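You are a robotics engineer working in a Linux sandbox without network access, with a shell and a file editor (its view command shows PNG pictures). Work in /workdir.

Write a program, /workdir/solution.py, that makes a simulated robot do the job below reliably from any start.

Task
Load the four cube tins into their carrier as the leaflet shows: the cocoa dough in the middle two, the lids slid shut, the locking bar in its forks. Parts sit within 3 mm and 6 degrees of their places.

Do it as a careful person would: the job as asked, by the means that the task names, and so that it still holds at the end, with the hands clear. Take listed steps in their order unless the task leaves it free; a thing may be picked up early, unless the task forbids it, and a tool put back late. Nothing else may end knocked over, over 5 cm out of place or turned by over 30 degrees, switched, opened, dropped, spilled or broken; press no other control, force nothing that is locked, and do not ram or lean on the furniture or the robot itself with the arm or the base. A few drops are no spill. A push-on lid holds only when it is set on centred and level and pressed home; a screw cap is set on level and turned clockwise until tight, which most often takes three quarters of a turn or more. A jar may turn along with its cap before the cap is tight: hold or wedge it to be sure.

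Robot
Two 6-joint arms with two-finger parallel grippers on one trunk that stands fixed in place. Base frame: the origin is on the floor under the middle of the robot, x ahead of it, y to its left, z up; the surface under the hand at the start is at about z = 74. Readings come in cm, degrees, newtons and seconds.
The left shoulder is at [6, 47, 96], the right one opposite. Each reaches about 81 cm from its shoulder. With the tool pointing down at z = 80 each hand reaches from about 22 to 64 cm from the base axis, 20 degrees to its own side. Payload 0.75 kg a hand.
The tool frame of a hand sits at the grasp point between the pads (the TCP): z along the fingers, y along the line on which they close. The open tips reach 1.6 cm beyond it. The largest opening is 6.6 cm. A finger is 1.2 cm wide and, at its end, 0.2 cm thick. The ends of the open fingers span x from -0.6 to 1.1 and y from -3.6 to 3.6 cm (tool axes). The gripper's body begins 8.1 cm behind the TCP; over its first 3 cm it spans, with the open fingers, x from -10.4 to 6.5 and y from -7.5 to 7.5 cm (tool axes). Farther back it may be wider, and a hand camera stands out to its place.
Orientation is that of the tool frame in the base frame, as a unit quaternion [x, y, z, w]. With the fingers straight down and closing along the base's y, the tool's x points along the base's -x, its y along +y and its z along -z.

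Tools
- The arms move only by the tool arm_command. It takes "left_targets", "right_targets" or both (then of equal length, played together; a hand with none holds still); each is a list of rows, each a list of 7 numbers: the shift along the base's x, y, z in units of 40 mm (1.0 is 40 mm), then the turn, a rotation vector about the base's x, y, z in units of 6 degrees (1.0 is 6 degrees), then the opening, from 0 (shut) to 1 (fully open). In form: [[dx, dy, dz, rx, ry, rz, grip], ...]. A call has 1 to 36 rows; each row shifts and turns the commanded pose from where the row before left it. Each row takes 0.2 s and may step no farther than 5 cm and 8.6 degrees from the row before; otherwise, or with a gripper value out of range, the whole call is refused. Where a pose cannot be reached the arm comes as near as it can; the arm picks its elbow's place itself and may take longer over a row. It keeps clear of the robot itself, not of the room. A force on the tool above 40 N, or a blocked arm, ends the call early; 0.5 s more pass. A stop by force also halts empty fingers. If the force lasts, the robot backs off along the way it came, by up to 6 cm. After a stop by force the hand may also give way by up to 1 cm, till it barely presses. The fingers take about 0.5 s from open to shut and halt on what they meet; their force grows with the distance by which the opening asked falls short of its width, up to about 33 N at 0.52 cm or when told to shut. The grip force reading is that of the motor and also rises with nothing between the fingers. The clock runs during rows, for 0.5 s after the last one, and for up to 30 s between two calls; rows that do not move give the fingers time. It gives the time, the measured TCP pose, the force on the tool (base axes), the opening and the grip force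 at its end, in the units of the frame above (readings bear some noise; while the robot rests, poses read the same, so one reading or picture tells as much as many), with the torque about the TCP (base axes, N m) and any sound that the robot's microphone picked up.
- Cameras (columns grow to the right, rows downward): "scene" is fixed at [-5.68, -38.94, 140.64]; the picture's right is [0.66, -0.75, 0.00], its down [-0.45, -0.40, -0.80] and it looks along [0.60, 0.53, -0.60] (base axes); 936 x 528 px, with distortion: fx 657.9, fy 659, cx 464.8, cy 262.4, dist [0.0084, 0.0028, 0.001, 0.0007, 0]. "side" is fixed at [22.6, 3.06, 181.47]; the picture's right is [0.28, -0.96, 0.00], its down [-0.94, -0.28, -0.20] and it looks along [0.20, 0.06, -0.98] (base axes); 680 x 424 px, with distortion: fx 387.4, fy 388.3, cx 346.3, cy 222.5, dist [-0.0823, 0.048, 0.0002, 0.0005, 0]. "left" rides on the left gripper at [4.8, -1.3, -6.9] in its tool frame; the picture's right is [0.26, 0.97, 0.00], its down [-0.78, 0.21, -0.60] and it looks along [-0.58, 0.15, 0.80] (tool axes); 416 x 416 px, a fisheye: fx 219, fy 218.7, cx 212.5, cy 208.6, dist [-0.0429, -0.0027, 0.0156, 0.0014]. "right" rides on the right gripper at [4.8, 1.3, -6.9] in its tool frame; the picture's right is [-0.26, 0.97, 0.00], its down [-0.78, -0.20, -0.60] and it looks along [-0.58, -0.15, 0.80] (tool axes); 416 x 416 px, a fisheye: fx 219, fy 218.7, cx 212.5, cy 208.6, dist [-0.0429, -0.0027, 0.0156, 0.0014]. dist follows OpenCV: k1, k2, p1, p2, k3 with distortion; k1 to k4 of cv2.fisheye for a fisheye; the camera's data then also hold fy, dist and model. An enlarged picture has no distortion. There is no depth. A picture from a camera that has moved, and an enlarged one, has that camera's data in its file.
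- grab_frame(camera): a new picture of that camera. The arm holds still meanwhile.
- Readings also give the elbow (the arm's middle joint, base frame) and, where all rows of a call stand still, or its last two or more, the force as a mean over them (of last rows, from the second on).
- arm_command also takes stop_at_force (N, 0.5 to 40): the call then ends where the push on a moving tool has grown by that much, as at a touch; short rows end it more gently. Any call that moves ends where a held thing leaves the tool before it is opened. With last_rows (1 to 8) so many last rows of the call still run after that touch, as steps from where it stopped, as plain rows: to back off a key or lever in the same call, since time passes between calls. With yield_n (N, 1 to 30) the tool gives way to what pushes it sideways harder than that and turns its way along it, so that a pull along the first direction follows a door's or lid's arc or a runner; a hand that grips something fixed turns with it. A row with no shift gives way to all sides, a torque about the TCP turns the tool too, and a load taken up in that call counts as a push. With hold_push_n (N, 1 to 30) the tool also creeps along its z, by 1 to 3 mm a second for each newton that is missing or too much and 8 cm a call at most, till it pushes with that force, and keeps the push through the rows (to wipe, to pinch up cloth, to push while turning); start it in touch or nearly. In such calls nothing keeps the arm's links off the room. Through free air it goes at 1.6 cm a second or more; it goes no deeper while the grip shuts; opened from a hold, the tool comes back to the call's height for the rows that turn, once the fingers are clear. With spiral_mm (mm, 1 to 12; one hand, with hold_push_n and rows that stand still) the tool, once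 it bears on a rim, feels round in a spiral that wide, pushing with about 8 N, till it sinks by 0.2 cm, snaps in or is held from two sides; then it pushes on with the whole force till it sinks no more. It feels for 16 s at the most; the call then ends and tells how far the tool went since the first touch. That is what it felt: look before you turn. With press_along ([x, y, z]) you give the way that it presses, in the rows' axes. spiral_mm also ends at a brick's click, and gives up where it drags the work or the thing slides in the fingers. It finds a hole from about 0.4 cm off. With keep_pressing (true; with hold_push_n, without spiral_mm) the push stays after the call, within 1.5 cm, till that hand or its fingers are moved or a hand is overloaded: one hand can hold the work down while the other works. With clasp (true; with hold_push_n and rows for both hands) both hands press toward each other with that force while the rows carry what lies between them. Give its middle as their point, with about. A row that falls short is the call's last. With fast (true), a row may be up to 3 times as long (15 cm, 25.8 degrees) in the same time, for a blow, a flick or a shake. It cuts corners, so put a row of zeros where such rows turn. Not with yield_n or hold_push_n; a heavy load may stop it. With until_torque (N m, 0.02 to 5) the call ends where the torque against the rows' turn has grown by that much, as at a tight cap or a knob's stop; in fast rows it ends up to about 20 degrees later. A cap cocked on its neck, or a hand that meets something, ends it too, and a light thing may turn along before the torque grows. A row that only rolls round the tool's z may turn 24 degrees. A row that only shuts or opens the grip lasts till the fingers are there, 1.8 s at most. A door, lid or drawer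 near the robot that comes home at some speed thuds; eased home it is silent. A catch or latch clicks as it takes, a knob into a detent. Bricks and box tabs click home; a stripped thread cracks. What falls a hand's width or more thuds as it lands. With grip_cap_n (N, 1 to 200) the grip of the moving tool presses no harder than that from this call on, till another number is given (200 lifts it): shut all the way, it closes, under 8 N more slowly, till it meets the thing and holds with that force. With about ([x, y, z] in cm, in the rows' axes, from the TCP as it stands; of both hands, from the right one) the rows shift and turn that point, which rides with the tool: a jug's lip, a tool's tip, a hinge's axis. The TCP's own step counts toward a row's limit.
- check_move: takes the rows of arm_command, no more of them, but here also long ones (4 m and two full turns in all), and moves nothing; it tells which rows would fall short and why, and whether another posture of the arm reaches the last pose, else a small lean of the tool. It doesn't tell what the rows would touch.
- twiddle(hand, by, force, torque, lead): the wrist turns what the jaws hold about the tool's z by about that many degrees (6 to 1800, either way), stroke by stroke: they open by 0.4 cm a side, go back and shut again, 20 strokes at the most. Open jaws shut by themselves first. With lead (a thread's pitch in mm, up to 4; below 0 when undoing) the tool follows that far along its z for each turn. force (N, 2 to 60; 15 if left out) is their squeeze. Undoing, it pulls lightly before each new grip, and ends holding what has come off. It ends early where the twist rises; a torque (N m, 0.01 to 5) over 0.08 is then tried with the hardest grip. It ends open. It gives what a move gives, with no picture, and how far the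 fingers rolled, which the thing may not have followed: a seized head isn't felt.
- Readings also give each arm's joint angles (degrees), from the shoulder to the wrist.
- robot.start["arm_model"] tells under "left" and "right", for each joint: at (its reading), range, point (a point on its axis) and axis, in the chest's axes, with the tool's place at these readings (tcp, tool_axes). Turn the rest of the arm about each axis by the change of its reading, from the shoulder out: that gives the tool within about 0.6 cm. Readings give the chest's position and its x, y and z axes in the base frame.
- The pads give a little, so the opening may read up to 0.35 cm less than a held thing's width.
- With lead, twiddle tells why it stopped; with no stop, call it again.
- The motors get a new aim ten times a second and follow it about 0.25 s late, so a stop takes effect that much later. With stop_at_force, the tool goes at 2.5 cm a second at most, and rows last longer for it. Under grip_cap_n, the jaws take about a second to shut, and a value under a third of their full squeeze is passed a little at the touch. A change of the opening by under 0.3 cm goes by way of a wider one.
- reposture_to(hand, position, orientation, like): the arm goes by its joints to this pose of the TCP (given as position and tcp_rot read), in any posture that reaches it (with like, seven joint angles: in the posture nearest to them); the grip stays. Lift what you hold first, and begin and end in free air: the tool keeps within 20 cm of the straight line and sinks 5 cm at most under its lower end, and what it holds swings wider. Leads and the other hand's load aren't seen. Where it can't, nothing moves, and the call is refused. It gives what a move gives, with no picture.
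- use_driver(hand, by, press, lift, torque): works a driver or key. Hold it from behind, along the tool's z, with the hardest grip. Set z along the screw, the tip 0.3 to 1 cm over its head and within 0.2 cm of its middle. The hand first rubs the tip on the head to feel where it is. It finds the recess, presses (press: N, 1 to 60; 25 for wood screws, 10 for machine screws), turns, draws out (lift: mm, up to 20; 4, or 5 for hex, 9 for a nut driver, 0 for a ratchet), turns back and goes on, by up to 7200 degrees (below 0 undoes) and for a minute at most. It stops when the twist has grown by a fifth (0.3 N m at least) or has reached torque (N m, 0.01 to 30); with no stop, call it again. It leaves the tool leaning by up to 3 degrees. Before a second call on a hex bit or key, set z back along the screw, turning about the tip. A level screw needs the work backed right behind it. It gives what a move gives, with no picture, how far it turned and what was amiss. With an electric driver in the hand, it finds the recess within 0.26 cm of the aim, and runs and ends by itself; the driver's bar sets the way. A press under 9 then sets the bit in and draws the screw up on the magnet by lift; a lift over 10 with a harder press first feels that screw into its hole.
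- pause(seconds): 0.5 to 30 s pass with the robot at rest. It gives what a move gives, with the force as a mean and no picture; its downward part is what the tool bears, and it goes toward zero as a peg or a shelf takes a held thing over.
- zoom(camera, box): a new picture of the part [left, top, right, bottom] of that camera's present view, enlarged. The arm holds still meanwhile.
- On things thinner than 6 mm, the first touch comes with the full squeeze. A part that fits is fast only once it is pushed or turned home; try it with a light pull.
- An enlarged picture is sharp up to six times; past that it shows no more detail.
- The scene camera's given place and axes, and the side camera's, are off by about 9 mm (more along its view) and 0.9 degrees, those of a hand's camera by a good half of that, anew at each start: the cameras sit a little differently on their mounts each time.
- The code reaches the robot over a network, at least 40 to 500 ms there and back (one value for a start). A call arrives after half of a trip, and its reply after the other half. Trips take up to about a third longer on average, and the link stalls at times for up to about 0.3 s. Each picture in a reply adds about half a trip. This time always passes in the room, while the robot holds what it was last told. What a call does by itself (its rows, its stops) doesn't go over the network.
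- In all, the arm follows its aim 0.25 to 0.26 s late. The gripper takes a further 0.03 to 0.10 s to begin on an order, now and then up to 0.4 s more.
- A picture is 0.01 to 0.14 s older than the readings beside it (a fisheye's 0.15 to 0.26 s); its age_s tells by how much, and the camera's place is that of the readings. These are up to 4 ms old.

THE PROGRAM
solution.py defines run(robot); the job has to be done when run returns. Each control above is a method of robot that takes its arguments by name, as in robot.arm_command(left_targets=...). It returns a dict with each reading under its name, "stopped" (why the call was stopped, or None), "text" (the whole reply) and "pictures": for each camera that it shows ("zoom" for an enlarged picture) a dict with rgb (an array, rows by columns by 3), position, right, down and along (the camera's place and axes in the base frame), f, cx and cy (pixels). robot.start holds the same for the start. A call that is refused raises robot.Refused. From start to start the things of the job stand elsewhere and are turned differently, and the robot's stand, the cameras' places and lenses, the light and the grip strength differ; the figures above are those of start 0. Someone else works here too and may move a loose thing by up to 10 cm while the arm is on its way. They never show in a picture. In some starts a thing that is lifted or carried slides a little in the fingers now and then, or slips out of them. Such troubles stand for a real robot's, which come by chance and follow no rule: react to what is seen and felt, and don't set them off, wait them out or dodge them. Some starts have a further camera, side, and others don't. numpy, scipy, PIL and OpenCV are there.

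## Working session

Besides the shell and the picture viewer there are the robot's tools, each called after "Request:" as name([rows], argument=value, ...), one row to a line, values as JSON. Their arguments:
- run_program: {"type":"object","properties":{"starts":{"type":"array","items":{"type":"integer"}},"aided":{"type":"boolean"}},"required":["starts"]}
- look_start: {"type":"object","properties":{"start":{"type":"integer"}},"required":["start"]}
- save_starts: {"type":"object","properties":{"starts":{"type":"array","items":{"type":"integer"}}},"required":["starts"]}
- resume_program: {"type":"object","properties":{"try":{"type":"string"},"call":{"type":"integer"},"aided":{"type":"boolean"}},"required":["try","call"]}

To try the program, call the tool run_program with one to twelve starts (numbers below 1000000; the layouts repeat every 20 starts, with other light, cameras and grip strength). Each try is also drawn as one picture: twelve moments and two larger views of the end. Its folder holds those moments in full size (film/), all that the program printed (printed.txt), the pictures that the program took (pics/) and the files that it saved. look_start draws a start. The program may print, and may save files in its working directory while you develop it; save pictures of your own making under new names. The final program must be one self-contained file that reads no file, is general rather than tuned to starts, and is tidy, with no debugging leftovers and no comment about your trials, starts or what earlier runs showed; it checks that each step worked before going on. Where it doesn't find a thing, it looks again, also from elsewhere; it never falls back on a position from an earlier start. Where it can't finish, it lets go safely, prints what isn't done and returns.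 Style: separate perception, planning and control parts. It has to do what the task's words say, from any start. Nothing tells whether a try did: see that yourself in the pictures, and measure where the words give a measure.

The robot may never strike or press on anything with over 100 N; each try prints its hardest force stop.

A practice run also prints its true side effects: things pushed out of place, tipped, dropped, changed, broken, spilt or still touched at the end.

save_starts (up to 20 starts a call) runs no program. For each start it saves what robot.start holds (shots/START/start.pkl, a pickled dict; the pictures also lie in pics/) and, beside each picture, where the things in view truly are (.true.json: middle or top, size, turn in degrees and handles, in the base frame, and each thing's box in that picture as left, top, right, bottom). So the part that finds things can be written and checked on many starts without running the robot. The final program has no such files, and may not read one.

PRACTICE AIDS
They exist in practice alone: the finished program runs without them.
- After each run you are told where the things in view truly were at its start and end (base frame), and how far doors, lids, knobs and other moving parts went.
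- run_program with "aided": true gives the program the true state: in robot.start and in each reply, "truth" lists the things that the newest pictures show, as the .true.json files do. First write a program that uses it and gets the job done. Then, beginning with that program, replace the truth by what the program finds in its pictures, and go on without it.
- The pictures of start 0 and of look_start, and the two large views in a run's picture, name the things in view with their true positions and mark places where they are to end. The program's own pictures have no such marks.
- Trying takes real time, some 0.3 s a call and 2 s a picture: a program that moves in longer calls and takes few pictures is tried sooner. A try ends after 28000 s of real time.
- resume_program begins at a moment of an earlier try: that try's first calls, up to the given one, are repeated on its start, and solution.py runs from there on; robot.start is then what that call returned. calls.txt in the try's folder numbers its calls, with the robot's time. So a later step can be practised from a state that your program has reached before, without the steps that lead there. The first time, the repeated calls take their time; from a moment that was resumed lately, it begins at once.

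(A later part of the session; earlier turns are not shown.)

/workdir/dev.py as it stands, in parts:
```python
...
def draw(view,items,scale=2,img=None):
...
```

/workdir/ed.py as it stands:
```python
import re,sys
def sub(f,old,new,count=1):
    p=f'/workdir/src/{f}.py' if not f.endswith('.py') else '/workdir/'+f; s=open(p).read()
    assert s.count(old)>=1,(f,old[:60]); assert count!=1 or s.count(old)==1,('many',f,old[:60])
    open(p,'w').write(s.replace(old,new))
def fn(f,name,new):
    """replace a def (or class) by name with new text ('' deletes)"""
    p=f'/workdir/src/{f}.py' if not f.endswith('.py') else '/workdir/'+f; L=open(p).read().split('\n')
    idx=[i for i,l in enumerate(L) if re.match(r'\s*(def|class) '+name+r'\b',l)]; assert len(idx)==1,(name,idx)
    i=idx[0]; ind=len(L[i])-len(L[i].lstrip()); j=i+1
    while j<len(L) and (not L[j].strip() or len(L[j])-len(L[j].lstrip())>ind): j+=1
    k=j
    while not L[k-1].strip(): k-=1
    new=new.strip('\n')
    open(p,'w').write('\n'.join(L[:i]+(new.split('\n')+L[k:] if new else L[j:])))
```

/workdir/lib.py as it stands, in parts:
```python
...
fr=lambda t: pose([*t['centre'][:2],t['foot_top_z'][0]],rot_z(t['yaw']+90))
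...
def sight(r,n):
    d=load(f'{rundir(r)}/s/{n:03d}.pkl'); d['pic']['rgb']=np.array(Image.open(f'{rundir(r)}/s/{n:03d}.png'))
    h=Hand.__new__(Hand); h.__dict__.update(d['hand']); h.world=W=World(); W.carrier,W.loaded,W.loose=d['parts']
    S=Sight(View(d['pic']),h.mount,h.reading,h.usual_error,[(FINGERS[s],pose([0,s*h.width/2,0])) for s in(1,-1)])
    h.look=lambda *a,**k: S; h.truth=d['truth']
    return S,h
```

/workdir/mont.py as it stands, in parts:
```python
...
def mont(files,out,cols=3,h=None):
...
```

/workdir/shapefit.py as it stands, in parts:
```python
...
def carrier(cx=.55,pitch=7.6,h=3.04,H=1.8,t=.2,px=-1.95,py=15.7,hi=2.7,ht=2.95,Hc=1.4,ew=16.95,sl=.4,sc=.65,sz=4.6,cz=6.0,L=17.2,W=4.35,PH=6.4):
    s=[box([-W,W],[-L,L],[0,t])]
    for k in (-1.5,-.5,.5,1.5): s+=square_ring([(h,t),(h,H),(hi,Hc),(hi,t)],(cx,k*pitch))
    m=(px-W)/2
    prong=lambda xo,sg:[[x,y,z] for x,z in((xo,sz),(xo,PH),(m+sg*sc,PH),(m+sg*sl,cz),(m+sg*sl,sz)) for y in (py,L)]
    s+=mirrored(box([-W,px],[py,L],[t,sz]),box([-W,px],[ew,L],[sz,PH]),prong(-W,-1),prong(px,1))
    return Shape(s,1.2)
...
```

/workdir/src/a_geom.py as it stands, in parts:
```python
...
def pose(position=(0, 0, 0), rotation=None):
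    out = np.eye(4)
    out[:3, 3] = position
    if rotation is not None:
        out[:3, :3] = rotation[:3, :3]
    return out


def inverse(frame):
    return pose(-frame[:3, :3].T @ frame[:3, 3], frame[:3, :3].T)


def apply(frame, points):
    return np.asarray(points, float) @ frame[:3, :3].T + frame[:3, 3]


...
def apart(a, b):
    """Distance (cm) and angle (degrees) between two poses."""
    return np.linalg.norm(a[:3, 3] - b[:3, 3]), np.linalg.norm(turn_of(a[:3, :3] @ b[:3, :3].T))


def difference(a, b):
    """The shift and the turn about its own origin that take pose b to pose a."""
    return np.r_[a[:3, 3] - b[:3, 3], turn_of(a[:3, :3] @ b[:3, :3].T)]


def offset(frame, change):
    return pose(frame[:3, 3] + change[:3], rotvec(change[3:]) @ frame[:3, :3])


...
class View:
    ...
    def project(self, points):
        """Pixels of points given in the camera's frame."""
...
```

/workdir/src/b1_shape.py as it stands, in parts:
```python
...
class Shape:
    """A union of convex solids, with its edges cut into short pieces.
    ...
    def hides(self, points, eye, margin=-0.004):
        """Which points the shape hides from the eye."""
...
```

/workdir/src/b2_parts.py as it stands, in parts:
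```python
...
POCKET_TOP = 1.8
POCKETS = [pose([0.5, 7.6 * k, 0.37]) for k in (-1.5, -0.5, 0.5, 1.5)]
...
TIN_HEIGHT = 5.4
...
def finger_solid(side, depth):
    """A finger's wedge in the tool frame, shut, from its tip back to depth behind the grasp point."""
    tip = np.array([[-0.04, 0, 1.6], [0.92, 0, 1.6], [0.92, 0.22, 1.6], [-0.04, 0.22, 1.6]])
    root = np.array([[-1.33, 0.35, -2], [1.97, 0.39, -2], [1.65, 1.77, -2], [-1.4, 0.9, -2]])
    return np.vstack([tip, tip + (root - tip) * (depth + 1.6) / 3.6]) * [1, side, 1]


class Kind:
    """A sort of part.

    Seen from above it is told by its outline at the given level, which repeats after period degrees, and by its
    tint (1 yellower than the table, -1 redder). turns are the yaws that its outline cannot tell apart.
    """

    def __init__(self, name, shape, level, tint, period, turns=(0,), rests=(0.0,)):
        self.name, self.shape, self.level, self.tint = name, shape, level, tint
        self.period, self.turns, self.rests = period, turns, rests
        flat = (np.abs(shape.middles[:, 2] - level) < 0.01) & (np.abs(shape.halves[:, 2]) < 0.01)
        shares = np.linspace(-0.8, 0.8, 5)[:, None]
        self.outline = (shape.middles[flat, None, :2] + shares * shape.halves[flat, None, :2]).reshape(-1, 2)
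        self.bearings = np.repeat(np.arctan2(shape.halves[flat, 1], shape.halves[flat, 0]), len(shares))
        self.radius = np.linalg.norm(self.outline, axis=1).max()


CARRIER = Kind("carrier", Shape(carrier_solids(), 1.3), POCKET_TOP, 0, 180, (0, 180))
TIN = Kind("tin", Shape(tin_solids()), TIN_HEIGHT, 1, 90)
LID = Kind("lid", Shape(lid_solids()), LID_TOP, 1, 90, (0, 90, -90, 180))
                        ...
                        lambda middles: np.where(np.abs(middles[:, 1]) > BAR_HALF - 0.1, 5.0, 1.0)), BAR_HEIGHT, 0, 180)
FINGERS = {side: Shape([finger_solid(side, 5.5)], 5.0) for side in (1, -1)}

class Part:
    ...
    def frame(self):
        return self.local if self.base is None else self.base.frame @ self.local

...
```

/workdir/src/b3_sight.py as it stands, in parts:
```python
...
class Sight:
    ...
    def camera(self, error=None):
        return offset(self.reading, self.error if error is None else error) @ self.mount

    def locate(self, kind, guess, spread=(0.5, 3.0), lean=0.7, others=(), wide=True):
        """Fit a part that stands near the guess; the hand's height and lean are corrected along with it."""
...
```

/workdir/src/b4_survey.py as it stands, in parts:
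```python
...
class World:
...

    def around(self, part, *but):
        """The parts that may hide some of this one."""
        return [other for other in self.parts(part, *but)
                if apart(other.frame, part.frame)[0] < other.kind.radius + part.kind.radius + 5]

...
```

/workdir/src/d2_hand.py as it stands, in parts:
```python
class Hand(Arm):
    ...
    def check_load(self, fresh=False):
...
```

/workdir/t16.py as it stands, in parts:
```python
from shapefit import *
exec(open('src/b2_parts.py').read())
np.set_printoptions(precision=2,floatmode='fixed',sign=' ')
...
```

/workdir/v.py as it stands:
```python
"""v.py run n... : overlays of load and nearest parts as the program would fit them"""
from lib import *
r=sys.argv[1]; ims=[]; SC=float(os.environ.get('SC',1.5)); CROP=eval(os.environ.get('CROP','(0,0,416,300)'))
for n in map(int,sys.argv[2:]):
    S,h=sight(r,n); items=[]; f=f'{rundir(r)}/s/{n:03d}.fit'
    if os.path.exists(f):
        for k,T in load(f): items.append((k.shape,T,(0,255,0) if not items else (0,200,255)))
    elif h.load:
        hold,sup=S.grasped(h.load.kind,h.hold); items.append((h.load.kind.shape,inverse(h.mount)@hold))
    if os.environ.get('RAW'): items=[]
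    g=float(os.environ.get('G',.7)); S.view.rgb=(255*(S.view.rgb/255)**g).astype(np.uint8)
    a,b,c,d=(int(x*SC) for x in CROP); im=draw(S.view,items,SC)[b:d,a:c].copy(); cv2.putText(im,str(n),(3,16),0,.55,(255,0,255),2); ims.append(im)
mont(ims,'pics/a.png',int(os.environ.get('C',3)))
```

View /workdir/pics/a.png

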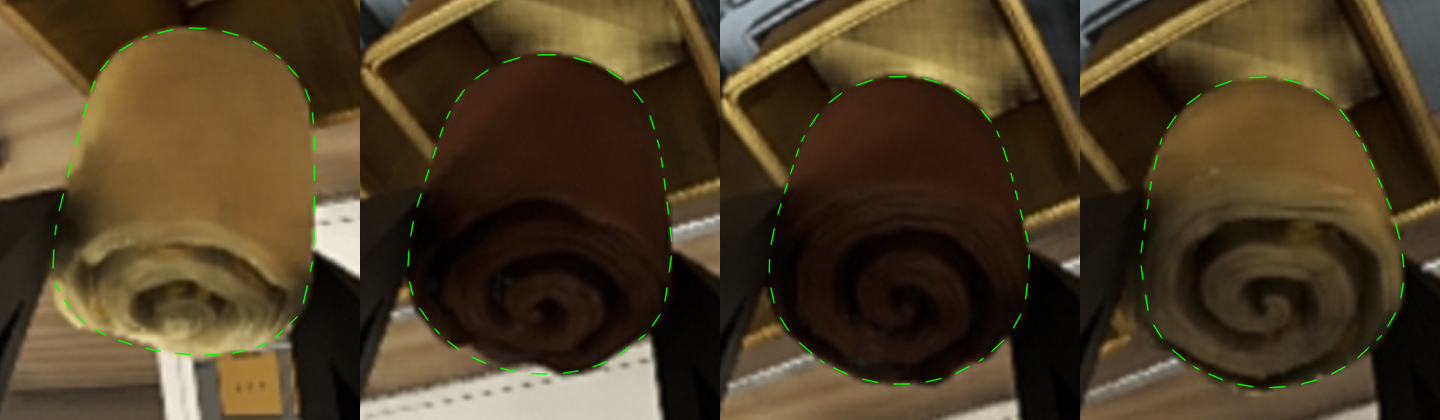

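```bash
cd /workdir && sed -i 's/hold,sup=S.grasped/hold,sup,_=S.grasped/' v.py && SC=1.25 C=4 CROP="(30,40,400,340)" python3 v.py 014 14 16 18 28 30 32 36 39 49 52 58 73
```

```text
(no output)
```

View /workdir/pics/a.png

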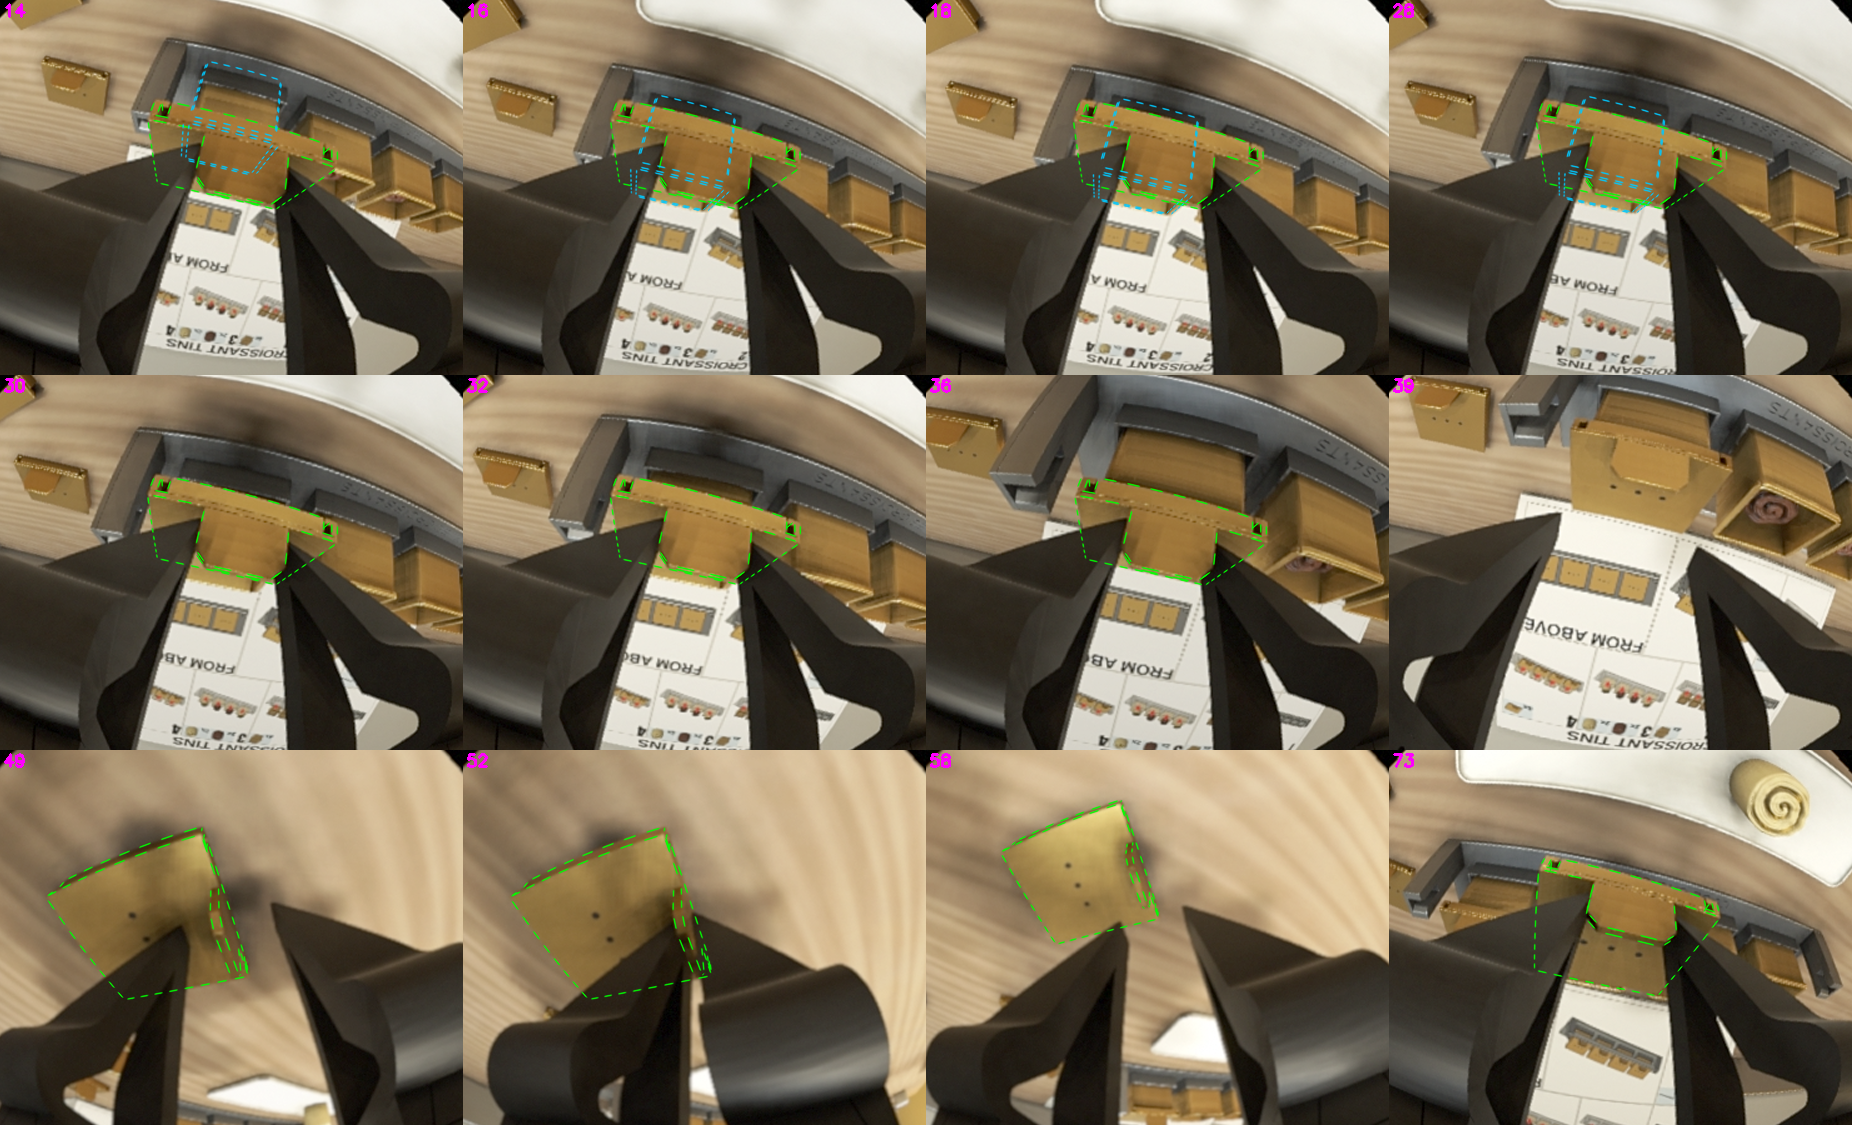

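```bash
cd /workdir && python3 - <<'E'
from ed import *
fn('b1_shape','visible','''
    def visible(self, eye):
        """Which edge pieces show from the eye, and which are outlines."""
        facing = np.einsum("nkd,nd->nk", self.faces, eye - self.middles) > 0
        outline = facing[:, 0] != facing[:, 1]
        shown = np.where(self.smooth, outline, facing.any(1))
        shown[shown] = ~self.hides(self.middles[shown], eye)
        return shown, outline

    def joined(self, other, frame):
        """This shape with another one fixed to it."""
        whole, turn = copy.copy(self), frame[:3, :3].T
        added = dict(planes=other.planes @ inverse(frame), starts=other.starts + len(self.planes),
                     middles=apply(frame, other.middles), halves=other.halves @ turn, faces=other.faces @ turn,
                     smooth=other.smooth, worth=other.worth)
        for name, values in added.items():
            setattr(whole, name, np.concatenate([getattr(self, name), values]))
        return whole
''')
E
cat > t24.py <<'E'
from lib import *
def ring(side,yc,zc,r,xs):
    a=np.radians(np.arange(0,360,30)); return np.array([[x,side*(yc+r*np.cos(t)),zc+r*np.sin(t)] for t in a for x in xs])
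D=[]
for r,n in(('014',52),('014',49),('014',16),('014',39),('013',123),('013',129)):
    S,h=sight(r,n); D.append((S,h))
from scipy.optimize import minimize
def masks(p,S,h):
    S.screens=[(Shape.__new__(Shape),inverse(h.mount)@pose([0,s*h.width/2,0])) for s in(1,-1)]
    for (sh,_),s in zip(S.screens,(1,-1)): sh.solids=[finger_solid(s,5.5),ring(s,p[0],p[1],p[2],p[3:5])]
    m=np.zeros((416,416),np.uint8)
    for sh,T in S.screens:
        for so in sh.solids: cv2.fillConvexPoly(m,cv2.convexHull((S.view.project(apply(T,so))*16).astype(np.int32)),255,cv2.LINE_AA,4)
    return m/255
yy,xx=np.mgrid[:416,:416]; ok=(np.hypot(xx-210,yy-208)<215)&(yy<330)&(yy>120)
dark=[((S.view.rgb.max(2)<75)|((S.view.rgb[...,2]>=S.view.rgb[...,0]*.93)&(S.view.rgb.max(2)<130))) for S,h in D]
f=lambda p:sum((np.abs(masks(p,S,h)-d)*ok).sum() for (S,h),d in zip(D,dark))
best=min((minimize(f,[2.9,z,1.5,-1,1.3],method='Powell',options=dict(maxfev=400)) for z in(-3,-4.5)),key=lambda r:r.fun); p=best.x; print(p,best.fun)
ims=[]
for S,h in D:
    im=S.view.rgb.copy(); cv2.drawContours(im,cv2.findContours((masks(p,S,h)>.5).astype(np.uint8),1,1)[0],-1,(0,255,0)); ims.append(im)
mont(ims,'pics/a.png',3)
E
python3 t24.py
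```

```text
[ 1.94 -5.18  0.89 -0.14  2.72] 53544.49803921569
```

View /workdir/pics/a.png

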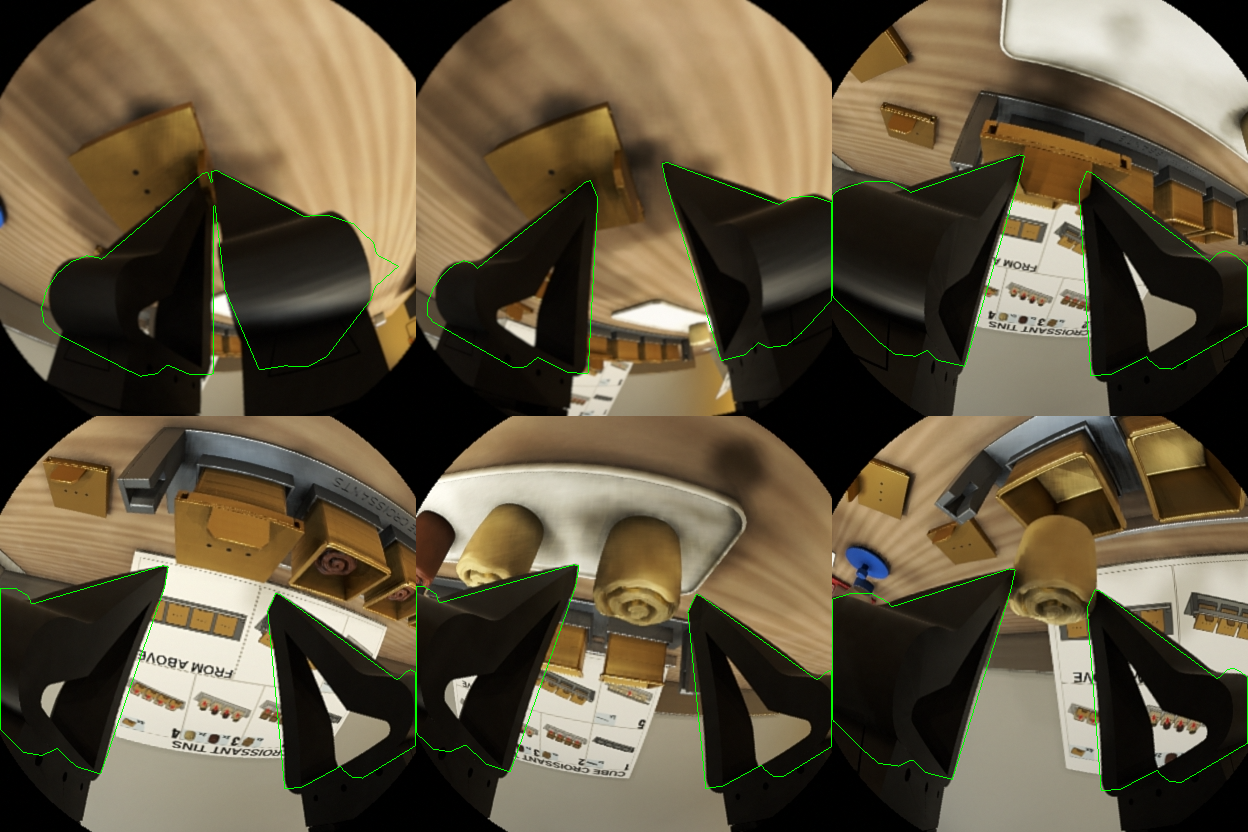

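```bash
cd /workdir && python3 - <<'E'
from ed import *
sub('b2_parts','''class Kind:''','''def knuckle_solid(side):
    around = np.radians(np.arange(0, 360, 45))
    return np.array([[x, side * (1.94 + 0.92 * np.cos(a)), 0.92 * np.sin(a) - 5.18] for a in around for x in (-0.2, 2.72)])


class Kind:''')
sub('b2_parts','Shape([finger_solid(side, 5.5)], 5.0)','Shape([finger_solid(side, 5.5), knuckle_solid(side)], 5.0)')
sub('b4_survey','''    def around(self''','''    def assembly(self):
        """The carrier with the tins and lids in it, as one thing to look for."""
        shape = CARRIER.shape
        for part in self.loaded:
            if part.kind in (TIN, LID):
                shape = shape.joined(part.kind.shape, inverse(self.carrier.frame) @ part.frame)
        level = POCKET_TOP if len(self.loaded) < 3 else POCKETS[0][2, 3] + TIN_HEIGHT
        return Kind(CARRIER.name, shape, level, 0, 180, (0, 180))

    def around(self''')
E
cat > t25.py <<'E'
from lib import *
ims=[]
for n in (14,16,18,20,22,24,26,28,30,32,34,36,73):
    S,h=sight('014',n); W=h.world
    for p in W.loaded:
        if p.kind is TIN: p.local=min(POCKETS,key=lambda q:apart(q,p.local)[0])
    t=time.time(); h.check_load(); t1=time.time(); A=W.assembly(); f=S.locate(A,W.carrier.frame); t2=time.time()
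    slot=POCKETS[n>50]; L=offset(h.reading,f.error)@h.hold
    near=lambda name,p:min((t for t in h.truth if name in t['name']),key=lambda t:np.hypot(*(t['centre'][:2]-p[:2,3])))
    a,b=near('cube tin',f.frame@slot),near('lid',L)
    print(n,'%.2f %.2f'%(f.support,f.shown),difference(inverse(f.frame@slot)@L,np.eye(4)),'true',apply(inverse(fr(a)),np.array(b['centre'])-[0,0,1.36]),b['yaw']-a['yaw'],'%.2f %.2f'%(t1-t,t2-t1))
    if n in(18,32,73): ims.append(draw(S.view,[(A.shape,inverse(S.camera(f.error))@f.frame)],1.6)[100:450])
mont(ims,'pics/a.png',3)
E
python3 t25.py
```

```text
14 0.71 0.68 [-6.27 -0.23  8.04 -0.05 -0.39 -0.80] true [-6.23 -0.27  8.24] -1.0 0.07 0.13
16 0.71 0.53 [-6.88 -0.13  5.77 -0.61 -0.74 -0.40] true [-6.51  0.05  5.74] 0.0 0.07 0.18
18 0.72 0.51 [-6.62 -0.16  5.44 -0.28 -0.79 -0.65] true [-6.31  0.04  5.44] 0.0 0.08 0.17
20 0.72 0.51 [-6.30 -0.21  5.41 -0.59 -0.91 -0.86] true [-5.92 -0.09  5.34] 0.0 0.08 0.20
22 0.70 0.54 [-5.67  0.11  5.28 -0.02 -0.80 -0.07] true [-5.71 -0.00  5.44] 0.0 0.09 0.16
24 0.71 0.54 [-5.57  0.23  5.32 -0.42 -0.96 -0.49] true [-5.60  0.19  5.44] -1.0 0.08 0.20
26 0.70 0.53 [-5.21  0.69  5.17 -0.32 -0.74 -2.16] true [-5.27  0.67  5.24] -3.0 0.08 0.19
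28 0.69 0.53 [-5.04  0.65  5.12 -0.27 -0.66 -3.19] true [-5.07  0.56  5.24] -4.0 0.09 0.16
30 0.69 0.50 [-4.48  0.02  4.75 -0.36 -1.72 -4.53] true [-4.18  0.37  4.74] -6.0 0.09 0.18
32 0.68 0.52 [-3.44 -0.07  4.80 -0.64 -1.73 -5.25] true [-3.20  0.12  4.74] -5.0 0.09 0.18
34 0.64 0.52 [-1.59 -0.02  4.81 -0.88 -2.01 -4.02] true [-1.80  0.03  4.84] -3.0 0.08 0.17
36 0.62 0.47 [-0.03 -0.20  4.78 -1.19 -0.06 -5.25] true [-0.11 -0.09  4.84] -2.0 0.07 0.17
73 0.72 0.45 [-6.73  0.27  8.02  0.30  0.27 -1.88] true [-6.81  0.19  7.94] -2.0 0.08 0.20
```

View /workdir/pics/a.png

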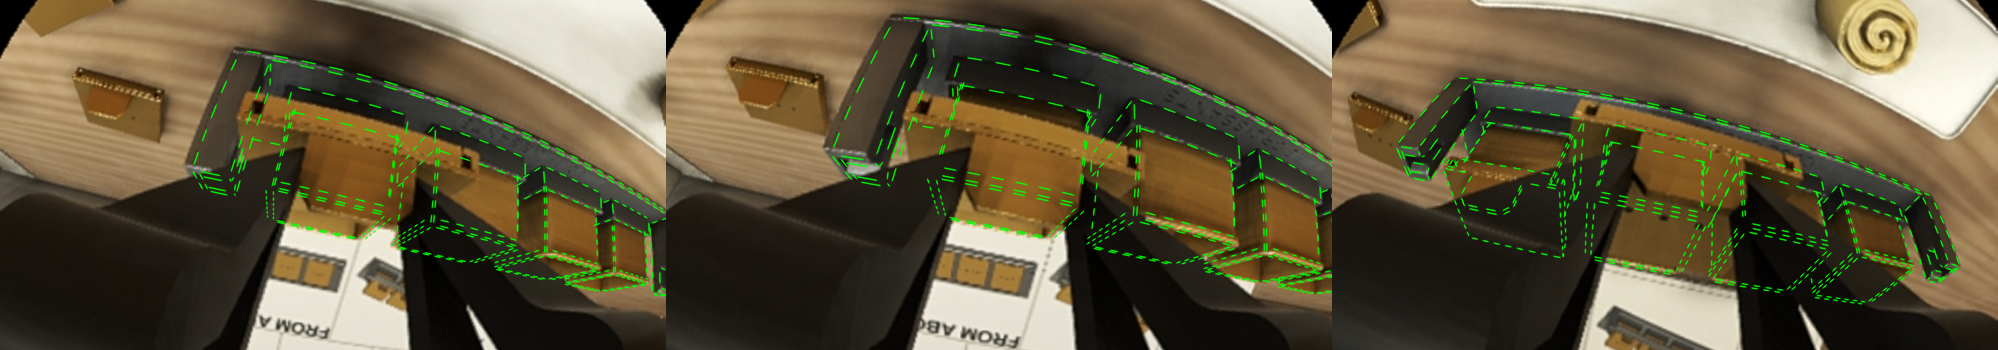

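```bash
cd /workdir && cat > t26.py <<'E'
from lib import *
ims=[]
for n in (16,18,22,28,30,32,34,36):
    S,h=sight('014',n); W=h.world
    for p in W.loaded:
        if p.kind is TIN: p.local=min(POCKETS,key=lambda q:apart(q,p.local)[0])
    h.check_load(); A=W.assembly(); f=S.locate(A,W.carrier.frame)
    slot=POCKETS[0]; L=offset(h.reading,f.error)@h.hold
    near=lambda name,p:min((t for t in h.truth if name in t['name']),key=lambda t:np.hypot(*(t['centre'][:2]-p[:2,3])))
    a,b=near('cube tin',f.frame@slot),near('lid',L); tx=apply(inverse(fr(a)),np.array(b['centre']))[0]
    x=(inverse(f.frame@slot)@L)[0,3]; S.error=f.error; out=[]
    for dx in (-.6,-.3,0,.3,.6):
        g=S.locate(A,f.frame@pose([x-tx-dx,0,0]),wide=False); out.append('%.2f/%.3f'%((inverse(g.frame@slot)@offset(h.reading,g.error)@h.hold)[0,3]-tx,g.support))
        if n==18 and dx in(-.3,.3): ims.append(draw(S.view,[(A.shape,inverse(S.camera(g.error))@g.frame)],4.5)[370:1100,450:])
    print(n,a['centre'],a['yaw'],a['tilt'],b['tilt'],out)
mont(ims,'pics/a.png',1)
E
python3 t26.py
```

```text
16 [62.0, 6.2, 77.1] -86.0 0 0 ['-0.07/0.711', '-0.07/0.711', '-0.05/0.710', '-0.02/0.711', '-0.01/0.711']
18 [62.0, 6.2, 77.1] -86.0 0 0 ['-0.03/0.707', '0.02/0.705', '0.04/0.707', '0.05/0.710', '0.06/0.710']
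22 [62.0, 6.2, 77.1] -86.0 0 0 ['0.02/0.705', '0.02/0.703', '0.02/0.703', '0.02/0.702', '0.02/0.703']
28 [62.0, 6.2, 77.1] -86.0 0 0 ['0.02/0.699', '0.02/0.699', '0.03/0.699', '0.03/0.698', '0.03/0.698']
30 [62.0, 6.1, 77.1] -85.0 0 1 ['-0.09/0.687', '-0.04/0.680', '-0.01/0.679', '-0.00/0.677', '0.00/0.673']
32 [62.0, 6.1, 77.1] -86.0 0 1 ['-0.09/0.665', '-0.08/0.668', '-0.08/0.669', '-0.07/0.667', '-0.04/0.662']
34 [62.1, 6.1, 77.1] -86.0 0 2 ['0.20/0.641', '0.20/0.641', '0.20/0.640', '0.20/0.640', '0.20/0.640']
36 [62.9, 6.0, 77.1] -85.0 0 1 ['0.08/0.624', '0.08/0.624', '0.08/0.623', '0.08/0.623', '0.08/0.620']
```

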